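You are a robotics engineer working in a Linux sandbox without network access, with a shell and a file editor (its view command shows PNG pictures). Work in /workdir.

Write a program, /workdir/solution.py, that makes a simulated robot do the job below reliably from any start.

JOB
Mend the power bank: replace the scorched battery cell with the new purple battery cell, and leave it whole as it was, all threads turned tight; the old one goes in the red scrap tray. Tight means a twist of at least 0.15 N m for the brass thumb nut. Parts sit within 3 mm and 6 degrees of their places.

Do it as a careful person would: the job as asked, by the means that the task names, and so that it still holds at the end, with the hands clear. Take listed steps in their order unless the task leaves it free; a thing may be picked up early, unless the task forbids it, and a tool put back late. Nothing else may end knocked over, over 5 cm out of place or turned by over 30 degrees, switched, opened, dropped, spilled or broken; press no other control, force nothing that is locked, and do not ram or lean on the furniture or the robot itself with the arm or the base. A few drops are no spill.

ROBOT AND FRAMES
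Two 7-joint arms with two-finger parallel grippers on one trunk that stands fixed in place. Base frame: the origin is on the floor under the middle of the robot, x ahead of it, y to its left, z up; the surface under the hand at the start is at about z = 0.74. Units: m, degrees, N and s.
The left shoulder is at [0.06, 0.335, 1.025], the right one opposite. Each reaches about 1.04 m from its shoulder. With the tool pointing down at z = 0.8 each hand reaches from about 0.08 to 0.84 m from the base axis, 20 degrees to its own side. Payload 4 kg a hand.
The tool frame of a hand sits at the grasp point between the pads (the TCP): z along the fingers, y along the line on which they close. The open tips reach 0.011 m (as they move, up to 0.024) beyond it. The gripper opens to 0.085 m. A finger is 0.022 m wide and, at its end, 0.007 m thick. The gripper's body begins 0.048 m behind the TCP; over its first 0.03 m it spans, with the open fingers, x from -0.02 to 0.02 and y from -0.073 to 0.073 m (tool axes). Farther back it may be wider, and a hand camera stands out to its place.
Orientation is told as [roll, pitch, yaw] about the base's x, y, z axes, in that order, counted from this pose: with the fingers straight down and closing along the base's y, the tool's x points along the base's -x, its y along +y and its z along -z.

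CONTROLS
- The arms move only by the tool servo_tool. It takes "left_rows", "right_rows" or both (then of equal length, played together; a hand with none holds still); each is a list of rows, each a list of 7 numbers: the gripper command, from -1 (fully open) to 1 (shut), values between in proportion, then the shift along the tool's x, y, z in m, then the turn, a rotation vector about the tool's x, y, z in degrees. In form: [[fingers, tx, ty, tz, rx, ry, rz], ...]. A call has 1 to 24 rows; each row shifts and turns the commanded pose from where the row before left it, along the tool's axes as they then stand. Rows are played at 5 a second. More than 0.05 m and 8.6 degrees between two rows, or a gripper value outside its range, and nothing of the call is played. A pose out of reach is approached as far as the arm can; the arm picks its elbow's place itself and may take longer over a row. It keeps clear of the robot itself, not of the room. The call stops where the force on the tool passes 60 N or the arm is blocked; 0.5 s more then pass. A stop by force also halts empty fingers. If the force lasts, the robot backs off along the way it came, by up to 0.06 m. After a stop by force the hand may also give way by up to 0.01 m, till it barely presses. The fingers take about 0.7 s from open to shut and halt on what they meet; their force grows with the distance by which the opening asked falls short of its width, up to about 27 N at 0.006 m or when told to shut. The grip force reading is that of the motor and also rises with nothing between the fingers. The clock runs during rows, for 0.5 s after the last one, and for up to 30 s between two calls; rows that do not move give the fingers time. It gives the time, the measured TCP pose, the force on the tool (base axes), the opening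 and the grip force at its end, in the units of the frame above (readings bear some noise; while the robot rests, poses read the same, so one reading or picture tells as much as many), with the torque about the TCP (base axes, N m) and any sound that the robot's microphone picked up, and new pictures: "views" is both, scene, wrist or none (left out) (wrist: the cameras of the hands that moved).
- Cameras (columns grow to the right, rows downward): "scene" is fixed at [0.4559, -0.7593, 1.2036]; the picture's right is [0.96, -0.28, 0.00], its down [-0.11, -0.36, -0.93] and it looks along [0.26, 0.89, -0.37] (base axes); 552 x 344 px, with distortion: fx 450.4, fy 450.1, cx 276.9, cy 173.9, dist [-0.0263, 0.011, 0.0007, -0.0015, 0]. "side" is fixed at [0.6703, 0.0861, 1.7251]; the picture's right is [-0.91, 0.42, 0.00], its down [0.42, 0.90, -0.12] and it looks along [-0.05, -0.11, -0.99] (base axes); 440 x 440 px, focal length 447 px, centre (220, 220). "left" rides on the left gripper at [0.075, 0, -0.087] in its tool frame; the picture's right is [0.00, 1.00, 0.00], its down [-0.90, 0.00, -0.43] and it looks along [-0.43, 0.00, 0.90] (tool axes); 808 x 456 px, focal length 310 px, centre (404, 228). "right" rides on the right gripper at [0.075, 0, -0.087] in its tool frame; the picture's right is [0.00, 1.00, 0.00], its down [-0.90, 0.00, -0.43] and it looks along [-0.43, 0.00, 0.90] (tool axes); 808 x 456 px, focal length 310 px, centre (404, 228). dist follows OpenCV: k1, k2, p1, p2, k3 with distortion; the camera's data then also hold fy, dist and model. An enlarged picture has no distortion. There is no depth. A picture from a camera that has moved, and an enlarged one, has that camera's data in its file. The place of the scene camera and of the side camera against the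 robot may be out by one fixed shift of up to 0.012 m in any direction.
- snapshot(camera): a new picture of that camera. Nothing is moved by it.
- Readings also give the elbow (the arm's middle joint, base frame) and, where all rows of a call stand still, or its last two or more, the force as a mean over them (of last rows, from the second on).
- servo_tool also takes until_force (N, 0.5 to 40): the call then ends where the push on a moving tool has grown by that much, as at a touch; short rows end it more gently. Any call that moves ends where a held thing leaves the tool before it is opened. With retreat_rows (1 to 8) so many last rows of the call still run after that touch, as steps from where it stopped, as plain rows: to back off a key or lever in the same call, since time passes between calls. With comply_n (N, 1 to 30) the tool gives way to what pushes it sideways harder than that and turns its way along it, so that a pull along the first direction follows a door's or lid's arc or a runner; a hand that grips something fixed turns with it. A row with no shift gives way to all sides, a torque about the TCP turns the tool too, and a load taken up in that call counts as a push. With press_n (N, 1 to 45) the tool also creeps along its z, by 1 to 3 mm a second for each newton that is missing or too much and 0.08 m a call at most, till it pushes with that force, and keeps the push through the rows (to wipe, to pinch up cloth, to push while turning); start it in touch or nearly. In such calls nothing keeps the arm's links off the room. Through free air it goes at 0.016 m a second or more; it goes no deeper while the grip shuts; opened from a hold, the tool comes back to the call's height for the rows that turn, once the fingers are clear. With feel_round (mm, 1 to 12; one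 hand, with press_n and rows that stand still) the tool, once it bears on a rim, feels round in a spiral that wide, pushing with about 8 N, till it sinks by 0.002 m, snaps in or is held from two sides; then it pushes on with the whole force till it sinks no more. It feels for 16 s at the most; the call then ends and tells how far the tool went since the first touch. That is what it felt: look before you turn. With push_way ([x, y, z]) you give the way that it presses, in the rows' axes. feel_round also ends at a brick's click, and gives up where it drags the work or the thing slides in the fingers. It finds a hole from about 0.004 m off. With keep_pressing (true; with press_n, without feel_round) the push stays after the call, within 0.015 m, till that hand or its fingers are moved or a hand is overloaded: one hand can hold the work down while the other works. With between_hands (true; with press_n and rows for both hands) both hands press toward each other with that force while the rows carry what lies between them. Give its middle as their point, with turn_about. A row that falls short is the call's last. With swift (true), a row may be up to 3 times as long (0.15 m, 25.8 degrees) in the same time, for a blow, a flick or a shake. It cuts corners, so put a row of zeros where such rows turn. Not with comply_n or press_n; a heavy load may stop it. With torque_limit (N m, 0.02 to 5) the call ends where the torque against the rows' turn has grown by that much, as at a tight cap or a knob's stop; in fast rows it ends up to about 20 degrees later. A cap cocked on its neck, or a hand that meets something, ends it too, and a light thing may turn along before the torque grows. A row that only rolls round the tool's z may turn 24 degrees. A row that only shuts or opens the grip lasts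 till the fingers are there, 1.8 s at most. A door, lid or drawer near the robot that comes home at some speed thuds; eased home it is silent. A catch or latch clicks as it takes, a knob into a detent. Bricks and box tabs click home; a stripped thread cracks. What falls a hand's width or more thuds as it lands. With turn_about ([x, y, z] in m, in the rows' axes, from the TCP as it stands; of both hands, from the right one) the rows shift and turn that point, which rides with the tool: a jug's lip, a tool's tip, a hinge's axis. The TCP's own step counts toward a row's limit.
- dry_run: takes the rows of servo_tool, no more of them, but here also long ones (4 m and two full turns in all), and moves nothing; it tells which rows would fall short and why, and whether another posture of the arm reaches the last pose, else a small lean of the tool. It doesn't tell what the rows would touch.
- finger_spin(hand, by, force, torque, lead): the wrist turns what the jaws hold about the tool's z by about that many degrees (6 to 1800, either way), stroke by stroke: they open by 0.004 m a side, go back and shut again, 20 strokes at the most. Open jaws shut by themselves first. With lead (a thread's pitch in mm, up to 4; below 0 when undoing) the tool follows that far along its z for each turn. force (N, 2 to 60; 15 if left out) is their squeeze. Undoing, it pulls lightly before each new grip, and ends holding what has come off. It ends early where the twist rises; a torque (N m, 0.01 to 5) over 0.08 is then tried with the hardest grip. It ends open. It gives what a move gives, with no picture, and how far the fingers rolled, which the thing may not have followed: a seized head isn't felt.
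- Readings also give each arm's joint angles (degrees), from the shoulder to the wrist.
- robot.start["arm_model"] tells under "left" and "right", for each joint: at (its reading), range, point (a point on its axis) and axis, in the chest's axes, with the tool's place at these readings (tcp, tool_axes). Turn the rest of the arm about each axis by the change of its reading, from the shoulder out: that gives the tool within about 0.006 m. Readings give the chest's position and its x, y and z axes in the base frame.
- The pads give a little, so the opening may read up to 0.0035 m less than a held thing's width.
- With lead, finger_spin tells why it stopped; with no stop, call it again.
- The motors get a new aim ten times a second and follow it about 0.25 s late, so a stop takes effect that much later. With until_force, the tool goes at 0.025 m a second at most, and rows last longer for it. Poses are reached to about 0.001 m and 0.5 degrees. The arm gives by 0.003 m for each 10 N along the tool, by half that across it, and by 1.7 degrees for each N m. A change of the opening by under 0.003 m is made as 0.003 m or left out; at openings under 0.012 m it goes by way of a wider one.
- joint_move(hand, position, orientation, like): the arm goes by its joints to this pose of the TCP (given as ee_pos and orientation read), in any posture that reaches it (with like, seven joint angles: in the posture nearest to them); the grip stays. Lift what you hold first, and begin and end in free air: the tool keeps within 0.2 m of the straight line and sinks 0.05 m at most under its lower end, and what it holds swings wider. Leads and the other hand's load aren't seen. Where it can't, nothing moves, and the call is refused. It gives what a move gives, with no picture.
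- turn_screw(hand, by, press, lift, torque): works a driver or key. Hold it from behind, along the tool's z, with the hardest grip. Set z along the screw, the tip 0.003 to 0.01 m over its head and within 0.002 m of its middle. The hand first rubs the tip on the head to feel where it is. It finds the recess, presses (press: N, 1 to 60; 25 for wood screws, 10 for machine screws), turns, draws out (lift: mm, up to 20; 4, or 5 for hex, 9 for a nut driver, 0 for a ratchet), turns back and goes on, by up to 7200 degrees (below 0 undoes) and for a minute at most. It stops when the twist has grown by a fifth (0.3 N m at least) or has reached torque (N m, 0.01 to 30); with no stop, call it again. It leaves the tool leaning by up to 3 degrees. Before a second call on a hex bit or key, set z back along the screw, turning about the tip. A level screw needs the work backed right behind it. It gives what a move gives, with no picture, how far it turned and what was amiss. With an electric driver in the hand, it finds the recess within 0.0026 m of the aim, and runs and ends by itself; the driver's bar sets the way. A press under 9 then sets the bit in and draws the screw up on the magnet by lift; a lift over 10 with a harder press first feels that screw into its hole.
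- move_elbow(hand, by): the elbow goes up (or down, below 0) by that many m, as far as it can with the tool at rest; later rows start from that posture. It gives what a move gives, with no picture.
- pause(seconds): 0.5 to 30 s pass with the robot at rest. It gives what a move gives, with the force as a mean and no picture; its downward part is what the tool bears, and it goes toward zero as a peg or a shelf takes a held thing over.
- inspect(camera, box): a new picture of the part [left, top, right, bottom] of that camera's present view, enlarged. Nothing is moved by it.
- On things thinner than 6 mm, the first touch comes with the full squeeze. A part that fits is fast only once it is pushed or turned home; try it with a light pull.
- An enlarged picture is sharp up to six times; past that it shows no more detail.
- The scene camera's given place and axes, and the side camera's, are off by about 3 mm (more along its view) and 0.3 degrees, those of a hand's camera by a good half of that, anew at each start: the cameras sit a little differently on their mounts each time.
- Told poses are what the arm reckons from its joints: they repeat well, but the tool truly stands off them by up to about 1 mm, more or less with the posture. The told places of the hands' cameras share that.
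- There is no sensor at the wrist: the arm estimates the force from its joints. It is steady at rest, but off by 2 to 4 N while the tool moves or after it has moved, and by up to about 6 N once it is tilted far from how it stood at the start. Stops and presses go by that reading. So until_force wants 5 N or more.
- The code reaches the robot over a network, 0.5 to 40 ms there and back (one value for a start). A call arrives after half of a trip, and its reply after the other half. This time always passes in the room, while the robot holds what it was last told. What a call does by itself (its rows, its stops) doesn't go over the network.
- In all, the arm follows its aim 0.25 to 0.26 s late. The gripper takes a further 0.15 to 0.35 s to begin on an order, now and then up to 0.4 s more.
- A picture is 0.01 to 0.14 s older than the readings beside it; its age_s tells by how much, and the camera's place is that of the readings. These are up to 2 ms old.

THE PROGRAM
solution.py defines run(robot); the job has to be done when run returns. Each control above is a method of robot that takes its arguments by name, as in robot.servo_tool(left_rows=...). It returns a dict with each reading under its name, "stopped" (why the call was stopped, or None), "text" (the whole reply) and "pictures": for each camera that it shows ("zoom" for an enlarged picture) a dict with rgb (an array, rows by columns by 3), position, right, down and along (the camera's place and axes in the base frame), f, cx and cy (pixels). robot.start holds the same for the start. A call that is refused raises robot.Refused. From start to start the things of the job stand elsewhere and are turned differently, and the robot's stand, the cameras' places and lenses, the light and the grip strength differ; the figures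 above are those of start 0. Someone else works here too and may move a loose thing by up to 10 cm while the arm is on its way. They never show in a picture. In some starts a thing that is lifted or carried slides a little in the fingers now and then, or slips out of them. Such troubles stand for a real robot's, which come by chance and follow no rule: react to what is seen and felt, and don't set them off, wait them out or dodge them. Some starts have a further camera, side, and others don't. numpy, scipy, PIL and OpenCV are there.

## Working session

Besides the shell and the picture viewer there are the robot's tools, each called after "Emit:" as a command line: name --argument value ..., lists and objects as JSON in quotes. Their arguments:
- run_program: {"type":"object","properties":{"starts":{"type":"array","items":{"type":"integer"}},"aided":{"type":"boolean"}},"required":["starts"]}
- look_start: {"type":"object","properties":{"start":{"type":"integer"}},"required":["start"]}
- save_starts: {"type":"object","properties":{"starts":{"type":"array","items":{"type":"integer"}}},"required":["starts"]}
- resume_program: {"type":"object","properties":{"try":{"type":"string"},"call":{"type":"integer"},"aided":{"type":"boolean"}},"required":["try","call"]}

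Start 0 reads:
time: 0.0
left_ee_pos: [0.5039, 0.2024, 1.0499]
left_orientation: [0.0, 0.0, 0.0]
left_force: [0.0, -0.1, 0.0]
left_wrist_torque: [0.0, -0.01, 0.0]
left_finger_gap: 0.0852
left_grasp_force: 0.1
left_joint angles: [-4.3, 24.5, -31.5, 78.4, 12.6, 80.6, 153.1]
left_elbow: [0.2298, 0.3491, 1.409]
right_ee_pos: [0.5059, -0.1991, 1.047]
right_orientation: [0.0, -0.1, 0.0]
right_force: [-0.2, 0.2, -0.5]
right_wrist_torque: [-0.03, -0.03, 0.0]
right_finger_gap: 0.0852
right_grasp_force: 0.1
right_joint angles: [-13.3, 29.2, -49.4, 78.0, 22.0, 82.6, 144.9]
right_elbow: [0.254, -0.3841, 1.3949]
chest position: [-0.0001, -0.0, 1.0248]
chest axes: [[1.0, 0.0, 0.0], [0.0, 1.0, 0.0], [0.0, 0.0, 1.0]]
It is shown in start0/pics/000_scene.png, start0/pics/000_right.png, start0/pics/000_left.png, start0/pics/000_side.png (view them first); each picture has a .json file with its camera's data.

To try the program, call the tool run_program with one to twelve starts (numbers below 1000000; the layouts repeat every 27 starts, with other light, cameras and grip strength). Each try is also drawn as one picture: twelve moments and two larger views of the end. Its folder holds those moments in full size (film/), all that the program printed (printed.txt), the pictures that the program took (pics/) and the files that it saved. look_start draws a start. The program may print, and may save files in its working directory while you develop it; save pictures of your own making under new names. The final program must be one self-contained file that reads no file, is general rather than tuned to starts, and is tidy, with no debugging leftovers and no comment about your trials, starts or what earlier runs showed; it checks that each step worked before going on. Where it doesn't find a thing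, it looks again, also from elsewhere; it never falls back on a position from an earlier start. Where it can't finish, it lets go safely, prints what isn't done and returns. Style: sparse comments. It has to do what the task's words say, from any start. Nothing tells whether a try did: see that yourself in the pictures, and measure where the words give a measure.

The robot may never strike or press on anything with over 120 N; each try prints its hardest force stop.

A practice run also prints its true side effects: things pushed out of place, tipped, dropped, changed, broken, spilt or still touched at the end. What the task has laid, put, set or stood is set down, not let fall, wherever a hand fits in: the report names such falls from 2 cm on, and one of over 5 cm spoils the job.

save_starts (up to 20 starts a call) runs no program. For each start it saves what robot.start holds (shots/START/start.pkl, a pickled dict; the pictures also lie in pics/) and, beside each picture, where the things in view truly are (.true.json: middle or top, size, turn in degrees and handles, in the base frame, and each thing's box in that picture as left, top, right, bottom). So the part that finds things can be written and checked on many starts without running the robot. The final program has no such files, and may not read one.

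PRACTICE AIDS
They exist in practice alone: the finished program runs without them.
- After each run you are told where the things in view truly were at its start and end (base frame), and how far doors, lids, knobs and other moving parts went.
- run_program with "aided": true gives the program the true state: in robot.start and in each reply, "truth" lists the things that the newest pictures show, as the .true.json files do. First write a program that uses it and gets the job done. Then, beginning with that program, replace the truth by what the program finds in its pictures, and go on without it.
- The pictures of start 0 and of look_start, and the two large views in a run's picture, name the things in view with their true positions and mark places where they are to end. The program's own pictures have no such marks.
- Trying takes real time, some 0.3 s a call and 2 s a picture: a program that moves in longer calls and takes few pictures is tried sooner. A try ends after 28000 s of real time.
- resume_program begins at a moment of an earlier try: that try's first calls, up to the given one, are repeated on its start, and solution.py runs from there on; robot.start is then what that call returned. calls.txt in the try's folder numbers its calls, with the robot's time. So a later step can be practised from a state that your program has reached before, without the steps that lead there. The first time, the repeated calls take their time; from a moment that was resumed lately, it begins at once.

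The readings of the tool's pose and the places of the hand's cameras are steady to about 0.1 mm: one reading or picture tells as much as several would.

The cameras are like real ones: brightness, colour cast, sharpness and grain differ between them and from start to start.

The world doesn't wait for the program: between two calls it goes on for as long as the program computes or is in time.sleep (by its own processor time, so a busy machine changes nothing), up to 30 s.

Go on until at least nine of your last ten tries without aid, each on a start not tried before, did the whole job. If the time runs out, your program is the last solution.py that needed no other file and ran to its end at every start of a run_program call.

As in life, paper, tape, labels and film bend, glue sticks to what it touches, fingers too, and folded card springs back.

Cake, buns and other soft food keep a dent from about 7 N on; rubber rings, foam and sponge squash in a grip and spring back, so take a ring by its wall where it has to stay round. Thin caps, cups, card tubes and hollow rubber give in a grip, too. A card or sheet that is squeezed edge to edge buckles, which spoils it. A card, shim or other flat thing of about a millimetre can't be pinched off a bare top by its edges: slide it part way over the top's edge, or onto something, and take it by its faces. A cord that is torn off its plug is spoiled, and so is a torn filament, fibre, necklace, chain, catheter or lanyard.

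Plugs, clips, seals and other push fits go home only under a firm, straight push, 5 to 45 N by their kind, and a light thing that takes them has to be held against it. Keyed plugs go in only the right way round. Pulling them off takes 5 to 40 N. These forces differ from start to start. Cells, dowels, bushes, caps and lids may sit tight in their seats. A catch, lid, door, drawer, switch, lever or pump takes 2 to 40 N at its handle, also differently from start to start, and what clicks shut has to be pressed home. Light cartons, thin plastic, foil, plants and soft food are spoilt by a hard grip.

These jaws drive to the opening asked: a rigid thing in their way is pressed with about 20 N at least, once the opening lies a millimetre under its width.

```bash
cd /workdir; ls -laR . | head -50; cat start0/pics/*.json; python3 --version; nproc; free -g
```

```text
.:
total 16
drwxr-xr-x  4 agent agent 4096 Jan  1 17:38 .
drwxr-xr-x 22 root  root  4096 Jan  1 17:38 ..
drwxr-xr-x  2 agent agent 4096 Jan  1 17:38 pics
drwxr-xr-x  3 agent agent 4096 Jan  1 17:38 start0

./pics:
total 8
drwxr-xr-x 2 agent agent 4096 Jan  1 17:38 .
drwxr-xr-x 4 agent agent 4096 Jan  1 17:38 ..

./start0:
total 12
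drwxr-xr-x 3 agent agent 4096 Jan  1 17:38 .
drwxr-xr-x 4 agent agent 4096 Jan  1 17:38 ..
drwxr-xr-x 2 agent agent 4096 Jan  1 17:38 pics

./start0/pics:
total 1480
drwxr-xr-x 2 agent agent   4096 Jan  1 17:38 .
drwxr-xr-x 3 agent agent   4096 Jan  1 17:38 ..
-rw-r--r-- 1 agent agent    195 Jan  1  1970 000_left.json
-rw-r--r-- 1 agent agent 382543 Jan  1  1970 000_left.png
-rw-r--r-- 1 agent agent    198 Jan  1  1970 000_right.json
-rw-r--r-- 1 agent agent 497525 Jan  1  1970 000_right.png
-rw-r--r-- 1 agent agent    277 Jan  1  1970 000_scene.json
-rw-r--r-- 1 agent agent 297797 Jan  1  1970 000_scene.png
-rw-r--r-- 1 agent agent    197 Jan  1  1970 000_side.json
-rw-r--r-- 1 agent agent 306903 Jan  1  1970 000_side.png
{"position": [0.4284, 0.2028, 1.136], "right": [0.0007, 1.0, -0.0016], "down": [0.9026, 0.0001, 0.4305], "along": [0.4305, -0.0018, -0.9026], "f": 310.3, "cx": 404.0, "cy": 228.0, "age_s": 0.038}{"position": [0.4299, -0.1994, 1.1335], "right": [-0.0007, 1.0, -0.0012], "down": [0.9021, 0.0011, 0.4316], "along": [0.4316, -0.0008, -0.9021], "f": 310.3, "cx": 404.0, "cy": 228.0, "age_s": 0.034}{"position": [0.4559, -0.7593, 1.2036], "right": [0.9591, -0.2831, 0.0], "down": [-0.1059, -0.3588, -0.9274], "along": [0.2626, 0.8895, -0.3741], "f": 450.4, "cx": 276.9, "cy": 173.9, "fy": 450.1, "dist": [-0.0263, 0.011, 0.0007, -0.0015, 0], "model": "radial", "age_s": 0.049}{"position": [0.6703, 0.0861, 1.7251], "right": [-0.9075, 0.4201, 0.0], "down": [0.4173, 0.9013, -0.1166], "along": [-0.049, -0.1058, -0.9932], "f": 446.6, "cx": 220.0, "cy": 220.0, "age_s": 0.026}Python 3.13.15
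2
               total        used        free      shared  buff/cache   available
Mem:               3           0           3           0           0           3
Swap:              0           0           0
```

View /workdir/start0/pics/000_scene.png

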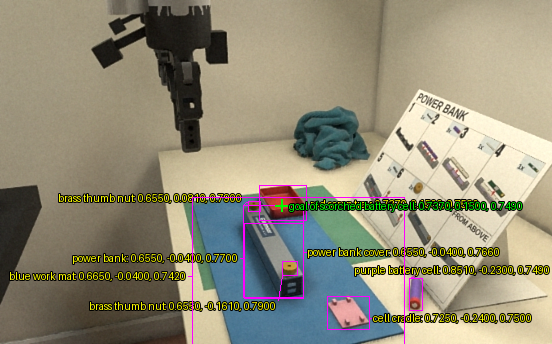

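View /workdir/start0/pics/000_right.png

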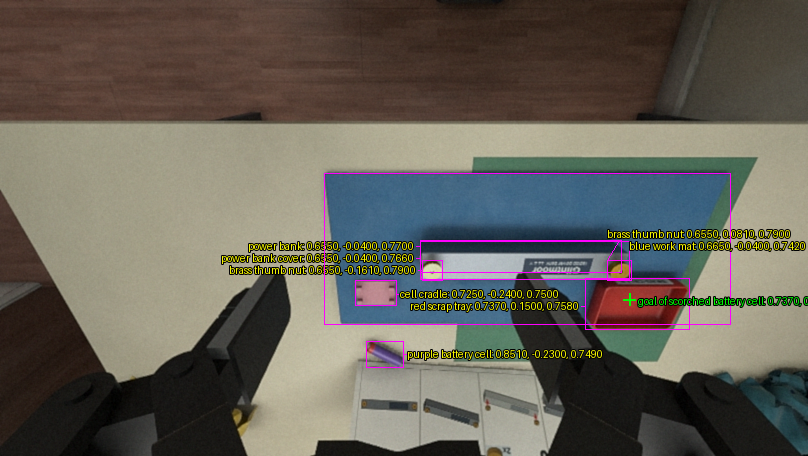

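View /workdir/start0/pics/000_left.png

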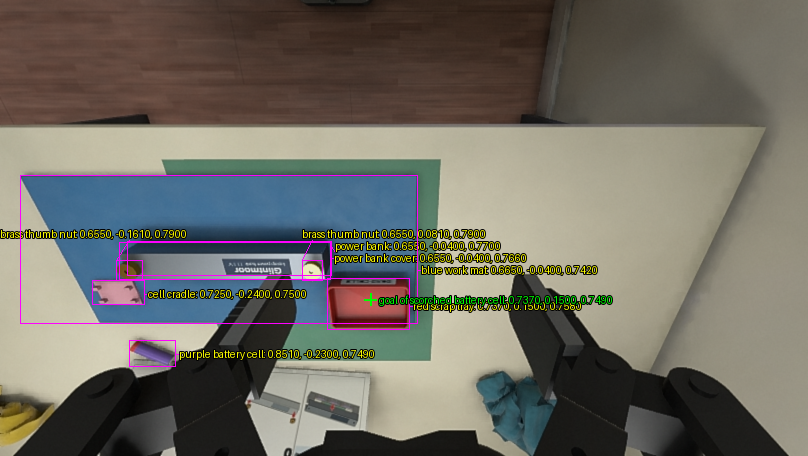

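View /workdir/start0/pics/000_side.png

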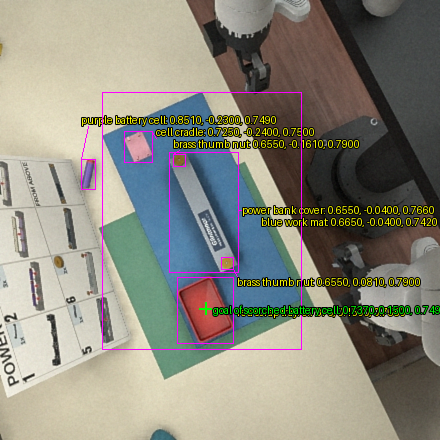

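Emit:
save_starts --starts '[0,1,2,3,4,5,6,7,8,9,10,11,12,13]'

```text
shots/0: start.pkl, pics/000_scene.true.json, pics/000_right.true.json, pics/000_left.true.json, pics/000_side.true.json
shots/1: start.pkl, pics/000_scene.true.json, pics/000_right.true.json, pics/000_left.true.json, pics/000_side.true.json
shots/2: start.pkl, pics/000_scene.true.json, pics/000_right.true.json, pics/000_left.true.json, pics/000_side.true.json
shots/3: start.pkl, pics/000_scene.true.json, pics/000_right.true.json, pics/000_left.true.json, pics/000_side.true.json
shots/4: start.pkl, pics/000_scene.true.json, pics/000_right.true.json, pics/000_left.true.json, pics/000_side.true.json
shots/5: start.pkl, pics/000_scene.true.json, pics/000_right.true.json, pics/000_left.true.json, pics/000_side.true.json
shots/6: start.pkl, pics/000_scene.true.json, pics/000_right.true.json, pics/000_left.true.json, pics/000_side.true.json
shots/7: start.pkl, pics/000_scene.true.json, pics/000_right.true.json, pics/000_left.true.json, pics/000_side.true.json
shots/8: start.pkl, pics/000_scene.true.json, pics/000_right.true.json, pics/000_left.true.json, pics/000_side.true.json
shots/9: start.pkl, pics/000_scene.true.json, pics/000_right.true.json, pics/000_left.true.json, pics/000_side.true.json
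shots/10: start.pkl, pics/000_scene.true.json, pics/000_right.true.json, pics/000_left.true.json, pics/000_side.true.json
shots/11: start.pkl, pics/000_scene.true.json, pics/000_right.true.json, pics/000_left.true.json, pics/000_side.true.json
shots/12: start.pkl, pics/000_scene.true.json, pics/000_right.true.json, pics/000_left.true.json, pics/000_side.true.json
shots/13: start.pkl, pics/000_scene.true.json, pics/000_right.true.json, pics/000_left.true.json, pics/000_side.true.json
```

Emit:
save_starts --starts '[14,15,16,17,18,19,20,21,22,23,24,25,26]'

```text
shots/14: start.pkl, pics/000_scene.true.json, pics/000_right.true.json, pics/000_left.true.json, pics/000_side.true.json
shots/15: start.pkl, pics/000_scene.true.json, pics/000_right.true.json, pics/000_left.true.json, pics/000_side.true.json
shots/16: start.pkl, pics/000_scene.true.json, pics/000_right.true.json, pics/000_left.true.json, pics/000_side.true.json
shots/17: start.pkl, pics/000_scene.true.json, pics/000_right.true.json, pics/000_left.true.json, pics/000_side.true.json
shots/18: start.pkl, pics/000_scene.true.json, pics/000_right.true.json, pics/000_left.true.json, pics/000_side.true.json
shots/19: start.pkl, pics/000_scene.true.json, pics/000_right.true.json, pics/000_left.true.json, pics/000_side.true.json
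shots/20: start.pkl, pics/000_scene.true.json, pics/000_right.true.json, pics/000_left.true.json, pics/000_side.true.json
shots/21: start.pkl, pics/000_scene.true.json, pics/000_right.true.json, pics/000_left.true.json, pics/000_side.true.json
shots/22: start.pkl, pics/000_scene.true.json, pics/000_right.true.json, pics/000_left.true.json, pics/000_side.true.json
shots/23: start.pkl, pics/000_scene.true.json, pics/000_right.true.json, pics/000_left.true.json, pics/000_side.true.json
shots/24: start.pkl, pics/000_scene.true.json, pics/000_right.true.json, pics/000_left.true.json, pics/000_side.true.json
shots/25: start.pkl, pics/000_scene.true.json, pics/000_right.true.json, pics/000_left.true.json, pics/000_side.true.json
shots/26: start.pkl, pics/000_scene.true.json, pics/000_right.true.json, pics/000_left.true.json, pics/000_side.true.json
```

```bash
cd /workdir; ls -R shots/0; cat shots/0/pics/000_right.true.json; python3 -c "
import pickle
d=pickle.load(open('shots/0/start.pkl','rb'))
for k,v in d.items():
    if k!='pictures': print(k, repr(v)[:3000])
for k,v in d['pictures'].items(): print(k,{a:(b if a!='rgb' else b.shape) for a,b in v.items()})
"
```

```text
shots/0:
pics
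start.pkl

shots/0/pics:
000_left.json
000_left.png
000_left.true.json
000_right.json
000_right.png
000_right.true.json
000_scene.json
000_scene.png
000_scene.true.json
000_side.json
000_side.png
000_side.true.json
{"time_s": 0.0, "things": [{"name": "power bank cover", "centre": [0.655, -0.04, 0.766], "size": [0.268, 0.04, 0.035], "yaw": -90.0, "tilt": 0, "foot_top_z": [0.749, 0.784], "box": [420, 241, 629, 279]}, {"name": "purple battery cell", "centre": [0.851, -0.23, 0.749], "size": [0.064, 0.018, 0.018], "yaw": -125.0, "tilt": 80, "foot_top_z": [0.739, 0.76], "box": [366, 341, 403, 367]}, {"name": "brass thumb nut", "centre": [0.655, 0.081, 0.79], "size": [0.025, 0.024, 0.013], "yaw": -90.0, "tilt": 0, "foot_top_z": [0.784, 0.797], "box": [607, 260, 631, 280]}, {"name": "brass thumb nut", "centre": [0.655, -0.161, 0.79], "size": [0.025, 0.024, 0.013], "yaw": -90.0, "tilt": 0, "foot_top_z": [0.784, 0.797], "box": [422, 260, 442, 280]}, {"name": "red scrap tray inside", "top": [0.737, 0.15, 0.749], "size": [0.11, 0.07], "yaw": -90.0}, {"name": "power bank", "centre": [0.655, -0.04, 0.77], "size": [0.268, 0.04, 0.049], "yaw": -90.0, "tilt": 0, "foot_top_z": [0.745, 0.794], "box": [420, 240, 621, 272]}, {"name": "cell cradle", "centre": [0.725, -0.24, 0.75], "size": [0.06, 0.044, 0.011], "yaw": -90.0, "tilt": 0, "foot_top_z": [0.745, 0.756], "box": [355, 280, 396, 305]}, {"name": "blue work mat", "centre": [0.665, -0.04, 0.742], "size": [0.52, 0.25, 0.005], "yaw": -90.0, "tilt": 0, "foot_top_z": [0.74, 0.745], "box": [324, 173, 730, 324]}, {"name": "red scrap tray", "centre": [0.737, 0.15, 0.758], "size": [0.12, 0.08, 0.026], "yaw": -90.0, "tilt": 0, "foot_top_z": [0.745, 0.771], "box": [585, 278, 689, 329]}]}stopped None
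text 'time: 0.0\nleft_ee_pos: [0.5039, 0.2024, 1.0499]\nleft_orientation: [0.0, 0.0, 0.0]\nleft_force: [0.0, -0.1, 0.0]\nleft_wrist_torque: [0.0, -0.01, 0.0]\nleft_finger_gap: 0.0852\nleft_grasp_force: 0.1\nleft_joint angles: [-4.3, 24.5, -31.5, 78.4, 12.6, 80.6, 153.1]\nleft_elbow: [0.2298, 0.3491, 1.409]\nright_ee_pos: [0.5059, -0.1991, 1.047]\nright_orientation: [0.0, -0.1, 0.0]\nright_force: [-0.2, 0.2, -0.5]\nright_wrist_torque: [-0.03, -0.03, 0.0]\nright_finger_gap: 0.0852\nright_grasp_force: 0.1\nright_joint angles: [-13.3, 29.2, -49.4, 78.0, 22.0, 82.6, 144.9]\nright_elbow: [0.254, -0.3841, 1.3949]\nchest position: [-0.0001, -0.0, 1.0248]\nchest axes: [[1.0, 0.0, 0.0], [0.0, 1.0, 0.0], [0.0, 0.0, 1.0]]'
time 0.0
left_ee_pos [0.5039, 0.2024, 1.0499]
left_orientation [0.0, 0.0, 0.0]
left_force [0.0, -0.1, 0.0]
left_wrist_torque [0.0, -0.01, 0.0]
left_finger_gap 0.0852
left_grasp_force 0.1
left_joint angles [-4.3, 24.5, -31.5, 78.4, 12.6, 80.6, 153.1]
left_elbow [0.2298, 0.3491, 1.409]
right_ee_pos [0.5059, -0.1991, 1.047]
right_orientation [0.0, -0.1, 0.0]
right_force [-0.2, 0.2, -0.5]
right_wrist_torque [-0.03, -0.03, 0.0]
right_finger_gap 0.0852
right_grasp_force 0.1
right_joint angles [-13.3, 29.2, -49.4, 78.0, 22.0, 82.6, 144.9]
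right_elbow [0.254, -0.3841, 1.3949]
chest position [-0.0001, -0.0, 1.0248]
chest axes [[1.0, 0.0, 0.0], [0.0, 1.0, 0.0], [0.0, 0.0, 1.0]]
arm_model {'left': {'at': [-4.29, 24.47, -31.5, 78.38, 12.62, 80.64, 153.09], 'range': [[-175.0, 175.0], [-126.0, 126.0], [-175.0, 175.0], [2.0, 145.0], [-175.0, 175.0], [-117.0, 117.0], [-175.0, 175.0]], 'point': [[0.06, 0.33, -0.1284], [0.0596, 0.3354, 0.0], [0.146, 0.3482, 0.1915], [0.2303, 0.3491, 0.3843], [0.411, 0.2503, 0.3518], [0.5041, 0.2028, 0.3346], [0.504, 0.2025, 0.1671]], 'axis': [[0.0, 0.0, -1.0], [-0.0749, 0.9972, 0.0], [0.4131, 0.031, 0.9102], [0.4104, 0.8859, -0.2165], [0.8796, -0.4472, -0.1626], [0.4531, 0.8915, -0.0008], [-0.0004, -0.0007, -1.0]], 'slides': [False, False, False, False, False, False, False], 'tcp': [0.5039, 0.2024, 0.0251], 'tool_axes': [[-1.0, 0.0005, 0.0004], [0.0005, 1.0, -0.0007], [-0.0004, -0.0007, -1.0]]}, 'right': {'at': [-13.3, 29.18, -49.36, 77.97, 21.96, 82.57, 144.88], 'range': [[-175.0, 175.0], [-126.0, 126.0], [-175.0, 175.0], [2.0, 145.0], [-175.0, 175.0], [-117.0, 117.0], [-175.0, 175.0]], 'point': [[0.06, -0.33, -0.1284], [0.0588, -0.3352, 0.0], [0.1571, -0.365, 0.1837], [0.2538, -0.3836, 0.3697], [0.4197, -0.2596, 0.3453], [0.5054, -0.199, 0.3316], [0.5055, -0.1989, 0.1642]], 'axis': [[0.0, 0.0, 1.0], [0.23, 0.9732, 0.0], [-0.4745, 0.1121, -0.8731], [-0.495, 0.7862, 0.37], [-0.8108, -0.571, 0.1286], [-0.5759, 0.8176, -0.0009], [-0.0012, 0.0003, 1.0]], 'slides': [False, False, False, False, False, False, False], 'tcp': [0.5057, -0.1989, 0.0221], 'tool_axes': [[-1.0, -0.0008, -0.0012], [-0.0008, 1.0, -0.0003], [0.0012, -0.0003, -1.0]]}}
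scene {'position': array([ 0.4559, -0.7593,  1.2036]), 'right': array([ 0.9591, -0.2831,  0.    ]), 'down': array([-0.1059, -0.3588, -0.9274]), 'along': array([ 0.2626,  0.8895, -0.3741]), 'f': 450.4, 'cx': 276.9, 'cy': 173.9, 'fy': 450.1, 'dist': array([-0.0263,  0.011 ,  0.0007, -0.0015,  0.    ]), 'model': 'radial', 'age_s': 0.049, 'rgb': (344, 552, 3)}
right {'position': array([ 0.4299, -0.1994,  1.1335]), 'right': array([-7.0e-04,  1.0e+00, -1.2e-03]), 'down': array([0.9021, 0.0011, 0.4316]), 'along': array([ 4.316e-01, -8.000e-04, -9.021e-01]), 'f': 310.3, 'cx': 404.0, 'cy': 228.0, 'age_s': 0.034, 'rgb': (456, 808, 3)}
left {'position': array([0.4284, 0.2028, 1.136 ]), 'right': array([ 7.0e-04,  1.0e+00, -1.6e-03]), 'down': array([9.026e-01, 1.000e-04, 4.305e-01]), 'along': array([ 0.4305, -0.0018, -0.9026]), 'f': 310.3, 'cx': 404.0, 'cy': 228.0, 'age_s': 0.038, 'rgb': (456, 808, 3)}
side {'position': array([0.6703, 0.0861, 1.7251]), 'right': array([-0.9075,  0.4201,  0.    ]), 'down': array([ 0.4173,  0.9013, -0.1166]), 'along': array([-0.049 , -0.1058, -0.9932]), 'f': 446.6, 'cx': 220.0, 'cy': 220.0, 'age_s': 0.026, 'rgb': (440, 440, 3)}
```

```bash
cd /workdir; cat > summ.py <<'E'
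import json,glob,pickle
for s in range(27):
    seen={}
    for f in sorted(glob.glob(f'shots/{s}/pics/*.true.json')):
        for t in json.load(open(f))['things']:
            seen[(t['name'],tuple(t.get('centre',t.get('top'))))]=t
    d=pickle.load(open(f'shots/{s}/start.pkl','rb'))
    print('==',s,list(d['pictures']),d['left_ee_pos'],d['right_ee_pos'],d['chest position'])
    for k in sorted(seen):
        t=seen[k]
        if 'inside' in k[0] or 'cover' in k[0]: continue
        print('   ',k[0][:14],k[1],t['size'],t['yaw'],t.get('tilt'))
E
python3 summ.py | head -130
```

```text
== 0 ['scene', 'right', 'left', 'side'] [0.5039, 0.2024, 1.0499] [0.5059, -0.1991, 1.047] [-0.0001, -0.0, 1.0248]
    blue work mat (0.665, -0.04, 0.742) [0.52, 0.25, 0.005] -90.0 0
    brass thumb nu (0.655, -0.161, 0.79) [0.025, 0.024, 0.013] -90.0 0
    brass thumb nu (0.655, 0.081, 0.79) [0.025, 0.024, 0.013] -90.0 0
    cell cradle (0.725, -0.24, 0.75) [0.06, 0.044, 0.011] -90.0 0
    power bank (0.655, -0.04, 0.77) [0.268, 0.04, 0.049] -90.0 0
    purple battery (0.851, -0.23, 0.749) [0.064, 0.018, 0.018] -125.0 80
    red scrap tray (0.737, 0.15, 0.758) [0.12, 0.08, 0.026] -90.0 0
== 1 ['scene', 'right', 'left', 'side'] [0.4896, 0.2362, 1.0584] [0.4462, -0.1126, 1.035] [0.0, 0.0, 1.0247]
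    blue work mat (0.715, 0.06, 0.742) [0.52, 0.25, 0.005] -90.0 0
    brass thumb nu (0.705, -0.061, 0.79) [0.025, 0.024, 0.013] -90.0 0
    brass thumb nu (0.705, 0.181, 0.79) [0.025, 0.024, 0.013] -90.0 0
    cell cradle (0.775, -0.14, 0.75) [0.06, 0.044, 0.011] -90.0 0
    power bank (0.705, 0.06, 0.77) [0.268, 0.04, 0.049] -90.0 0
    purple battery (0.834, -0.025, 0.754) [0.064, 0.018, 0.018] 144.0 0
    red scrap tray (0.725, 0.275, 0.758) [0.12, 0.08, 0.026] -77.0 0
== 2 ['scene', 'right', 'left', 'side'] [0.4516, 0.3016, 1.0968] [0.3726, -0.0543, 1.0358] [-0.0001, -0.0002, 1.0247]
    blue work mat (0.615, 0.11, 0.742) [0.52, 0.25, 0.005] -90.0 0
    brass thumb nu (0.605, -0.011, 0.79) [0.025, 0.024, 0.013] -90.0 0
    brass thumb nu (0.605, 0.231, 0.79) [0.025, 0.024, 0.013] -90.0 0
    cell cradle (0.675, -0.09, 0.75) [0.06, 0.044, 0.011] -90.0 0
    power bank (0.605, 0.11, 0.77) [0.268, 0.04, 0.049] -90.0 0
    purple battery (0.68, 0.021, 0.754) [0.064, 0.018, 0.018] 147.0 0
    red scrap tray (0.703, 0.202, 0.758) [0.12, 0.08, 0.026] 68.0 0
== 3 ['scene', 'right', 'left', 'side'] [0.5222, 0.3464, 0.9924] [0.4289, -0.1653, 1.0613] [0.0001, -0.0001, 1.0249]
    blue work mat (0.665, 0.06, 0.742) [0.52, 0.25, 0.005] -90.0 0
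    brass thumb nu (0.655, -0.061, 0.79) [0.025, 0.024, 0.013] -90.0 0
    brass thumb nu (0.655, 0.181, 0.79) [0.025, 0.024, 0.013] -90.0 0
    cell cradle (0.725, -0.14, 0.75) [0.06, 0.044, 0.011] -90.0 0
    power bank (0.655, 0.06, 0.77) [0.268, 0.04, 0.049] -90.0 0
    purple battery (0.649, -0.165, 0.754) [0.064, 0.018, 0.018] -12.0 0
    red scrap tray (0.642, 0.269, 0.758) [0.12, 0.08, 0.026] 179.0 0
== 4 ['scene', 'right', 'left', 'side'] [0.4953, 0.2246, 1.05] [0.4848, -0.2461, 1.0315] [-0.0, -0.0001, 1.0249]
    blue work mat (0.665, -0.04, 0.742) [0.52, 0.25, 0.005] -90.0 0
    brass thumb nu (0.655, -0.161, 0.79) [0.025, 0.024, 0.013] -90.0 0
    brass thumb nu (0.655, 0.081, 0.79) [0.025, 0.024, 0.013] -90.0 0
    cell cradle (0.725, -0.24, 0.75) [0.06, 0.044, 0.011] -90.0 0
    power bank (0.655, -0.04, 0.77) [0.268, 0.04, 0.049] -90.0 0
    purple battery (0.786, -0.152, 0.754) [0.064, 0.018, 0.018] 77.0 0
    red scrap tray (0.737, 0.15, 0.758) [0.12, 0.08, 0.026] -90.0 0
== 5 ['scene', 'right', 'left', 'side'] [0.4734, 0.2668, 1.0703] [0.5177, -0.1645, 0.9994] [-0.0, 0.0, 1.0248]
    blue work mat (0.665, 0.01, 0.742) [0.52, 0.25, 0.005] -90.0 0
    brass thumb nu (0.655, -0.111, 0.79) [0.025, 0.024, 0.013] -90.0 0
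    brass thumb nu (0.655, 0.131, 0.79) [0.025, 0.024, 0.013] -90.0 0
    cell cradle (0.725, -0.19, 0.75) [0.06, 0.044, 0.011] -90.0 0
    power bank (0.655, 0.01, 0.77) [0.268, 0.04, 0.049] -90.0 0
    purple battery (0.653, -0.22, 0.754) [0.064, 0.018, 0.018] -97.0 0
    red scrap tray (0.737, 0.2, 0.758) [0.12, 0.08, 0.026] -90.0 0
== 6 ['scene', 'right', 'left', 'side'] [0.4742, 0.2658, 1.0777] [0.5179, -0.1653, 1.029] [0.0001, 0.0, 1.0248]
    blue work mat (0.615, 0.06, 0.742) [0.52, 0.25, 0.005] -90.0 0
    brass thumb nu (0.605, -0.061, 0.79) [0.025, 0.024, 0.013] -90.0 0
    brass thumb nu (0.605, 0.181, 0.79) [0.025, 0.024, 0.013] -90.0 0
    cell cradle (0.675, -0.14, 0.75) [0.06, 0.044, 0.011] -90.0 0
    power bank (0.605, 0.06, 0.77) [0.268, 0.04, 0.049] -90.0 0
    purple battery (0.612, -0.142, 0.754) [0.064, 0.018, 0.018] -92.0 0
    red scrap tray (0.711, 0.136, 0.758) [0.12, 0.08, 0.026] 156.0 0
== 7 ['scene', 'right', 'left', 'side'] [0.5222, 0.1511, 0.9968] [0.4892, -0.237, 1.0552] [-0.0001, 0.0002, 1.0249]
    blue work mat (0.615, -0.04, 0.742) [0.52, 0.25, 0.005] -90.0 0
    brass thumb nu (0.605, -0.161, 0.79) [0.025, 0.024, 0.013] -90.0 0
    brass thumb nu (0.605, 0.081, 0.79) [0.025, 0.024, 0.013] -90.0 0
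    cell cradle (0.675, -0.24, 0.75) [0.06, 0.044, 0.011] -90.0 0
    power bank (0.605, -0.04, 0.77) [0.268, 0.04, 0.049] -90.0 0
    purple battery (0.592, -0.199, 0.754) [0.064, 0.018, 0.018] 7.0 0
    red scrap tray (0.709, 0.073, 0.758) [0.12, 0.08, 0.026] -61.0 0
== 8 ['scene', 'right', 'left', 'side'] [0.5128, 0.1783, 1.0436] [0.4826, -0.2498, 1.0768] [-0.0, 0.0002, 1.0247]
    blue work mat (0.565, -0.09, 0.742) [0.52, 0.25, 0.005] -90.0 0
    brass thumb nu (0.555, -0.211, 0.79) [0.025, 0.024, 0.013] -90.0 0
    brass thumb nu (0.555, 0.031, 0.79) [0.025, 0.024, 0.013] -90.0 0
    cell cradle (0.625, -0.29, 0.75) [0.06, 0.044, 0.011] -90.0 0
    power bank (0.555, -0.09, 0.77) [0.268, 0.04, 0.049] -90.0 0
    purple battery (0.672, -0.317, 0.754) [0.064, 0.018, 0.018] -100.0 0
    red scrap tray (0.577, 0.117, 0.758) [0.12, 0.08, 0.026] -164.0 0
== 9 ['scene', 'right', 'left', 'side'] [0.5178, 0.3908, 1.0221] [0.4659, -0.5768, 1.0531] [-0.0001, -0.0, 1.0248]
    blue work mat (0.615, 0.11, 0.742) [0.52, 0.25, 0.005] -90.0 0
    brass thumb nu (0.605, -0.011, 0.79) [0.025, 0.024, 0.013] -90.0 0
    brass thumb nu (0.605, 0.231, 0.79) [0.025, 0.024, 0.013] -90.0 0
    power bank (0.605, 0.11, 0.77) [0.268, 0.04, 0.049] -90.0 0
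    purple battery (0.736, -0.033, 0.754) [0.064, 0.018, 0.018] -85.0 0
    red scrap tray (0.687, 0.3, 0.758) [0.12, 0.08, 0.026] -90.0 0
== 10 ['scene', 'right', 'left', 'side'] [0.448, 0.1008, 1.094] [0.5381, -0.3218, 0.9938] [0.0, 0.0001, 1.0246]
    blue work mat (0.665, -0.09, 0.742) [0.52, 0.25, 0.005] -90.0 0
    brass thumb nu (0.655, -0.211, 0.79) [0.025, 0.024, 0.013] -90.0 0
    brass thumb nu (0.655, 0.031, 0.79) [0.025, 0.024, 0.013] -90.0 0
    cell cradle (0.725, -0.29, 0.75) [0.06, 0.044, 0.011] -90.0 0
    power bank (0.655, -0.09, 0.77) [0.268, 0.04, 0.049] -90.0 0
    purple battery (0.761, -0.186, 0.754) [0.064, 0.018, 0.018] 46.0 0
    red scrap tray (0.739, 0.064, 0.758) [0.12, 0.08, 0.026] -78.0 0
== 11 ['scene', 'right', 'left', 'side'] [0.4592, 0.2913, 1.0772] [0.4959, -0.2228, 1.0576] [-0.0, 0.0, 1.0249]
    brass thumb nu (0.655, -0.061, 0.79) [0.025, 0.024, 0.013] -90.0 0
    brass thumb nu (0.655, 0.181, 0.79) [0.025, 0.024, 0.013] -90.0 0
    cell cradle (0.725, -0.14, 0.75) [0.06, 0.044, 0.011] -90.0 0
    power bank (0.655, 0.06, 0.77) [0.268, 0.04, 0.049] -90.0 0
    purple battery (0.776, -0.154, 0.754) [0.064, 0.018, 0.018] -109.0 0
== 12 ['scene', 'right', 'left', 'side'] [0.4416, 0.3166, 1.0691] [0.5267, -0.1358, 1.0097] [0.0, -0.0001, 1.0247]
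    blue work mat (0.665, 0.11, 0.742) [0.52, 0.25, 0.005] -90.0 0
    brass thumb nu (0.655, -0.011, 0.79) [0.025, 0.024, 0.013] -90.0 0
    brass thumb nu (0.655, 0.231, 0.79) [0.025, 0.024, 0.013] -90.0 0
    cell cradle (0.725, -0.09, 0.75) [0.06, 0.044, 0.011] -90.0 0
    power bank (0.655, 0.11, 0.77) [0.268, 0.04, 0.049] -90.0 0
    purple battery (0.664, -0.147, 0.754) [0.064, 0.018, 0.018] -56.0 105
== 13 ['scene', 'right', 'left', 'side'] [0.5094, 0.3833, 1.0085] [0.5316, -0.1135, 1.017] [-0.0001, -0.0001, 1.0247]
    blue work mat (0.665, 0.11, 0.742) [0.52, 0.25, 0.005] -90.0 0
    brass thumb nu (0.655, -0.011, 0.79) [0.025, 0.024, 0.013] -90.0 0
    brass thumb nu (0.655, 0.231, 0.79) [0.025, 0.024, 0.013] -90.0 0
    cell cradle (0.725, -0.09, 0.75) [0.06, 0.044, 0.011] -90.0 0
    power bank (0.655, 0.11, 0.77) [0.268, 0.04, 0.049] -90.0 0
    purple battery (0.934, 0.031, 0.749) [0.064, 0.018, 0.018] 95.0 159
    red scrap tray (0.696, 0.317, 0.758) [0.12, 0.08, 0.026] -5.0 0
== 14 ['scene', 'right', 'left', 'side'] [0.4387, 0.1375, 1.0432] [0.4915, -0.2314, 1.0643] [0.0001, 0.0001, 1.025]
    blue work mat (0.565, -0.04, 0.742) [0.52, 0.25, 0.005] -90.0 0
    brass thumb nu (0.555, -0.161, 0.79) [0.025, 0.024, 0.013] -90.0 0
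    brass thumb nu (0.555, 0.081, 0.79) [0.025, 0.024, 0.013] -90.0 0
    cell cradle (0.625, -0.24, 0.75) [0.06, 0.044, 0.011] -90.0 0
    power bank (0.555, -0.04, 0.77) [0.268, 0.04, 0.049] -90.0 0
    purple battery (0.686, -0.259, 0.754) [0.064, 0.018, 0.018] 60.0 0
    red scrap tray (0.549, 0.173, 0.758) [0.12, 0.08, 0.026] -156.0 0
== 15 ['scene', 'right', 'left', 'side'] [0.4573, 0.294, 1.0656] [0.4444, -0.1171, 1.0566] [-0.0002, 0.0002, 1.0248]
    blue work mat (0.615, 0.11, 0.742) [0.52, 0.25, 0.005] -90.0 0
    brass thumb nu (0.605, -0.011, 0.79) [0.025, 0.024, 0.013] -90.0 0
    brass thumb nu (0.605, 0.231, 0.79) [0.025, 0.024, 0.013] -90.0 0
    cell cradle (0.675, -0.09, 0.75) [0.06, 0.044, 0.011] -90.0 0
    power bank (0.605, 0.11, 0.77) [0.268, 0.04, 0.049] -90.0 0
    purple battery (0.726, -0.106, 0.755) [0.064, 0.018, 0.018] 177.0 5
    red scrap tray (0.71, 0.181, 0.758) [0.12, 0.08, 0.026] -178.0 0
== 16 ['scene', 'right', 'left', 'side'] [0.4255, 0.1758, 1.0963] [0.4802, -0.2551, 1.0725] [-0.0, 0.0001, 1.0249]
    blue work mat (0.615, -0.09, 0.742) [0.52, 0.25, 0.005] -90.0 0
    brass thumb nu (0.605, -0.211, 0.79) [0.025, 0.024, 0.013] -90.0 0
    brass thumb nu (0.605, 0.031, 0.79) [0.025, 0.024, 0.013] -90.0 0
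    cell cradle (0.675, -0.29, 0.75) [0.06, 0.044, 0.011] -90.0 0
    power bank (0.605, -0.09, 0.77) [0.268, 0.04, 0.049] -90.0 0
```

```bash
cd /workdir; python3 -c "
from PIL import Image
for n,cam in (('a','right'),('b','scene')):
  ims=[Image.open(f'shots/{s}/pics/000_{cam}.png') for s in range(12)]
  w,h=ims[0].size
  sc=600/w
  w2,h2=600,int(h*sc)
  M=Image.new('RGB',(w2*3,h2*4))
  for i,im in enumerate(ims): M.paste(im.resize((w2,h2)),((i%3)*w2,(i//3)*h2))
  M.save(f'/tmp/m_{n}.png')
"
```

```text
(no output)
```

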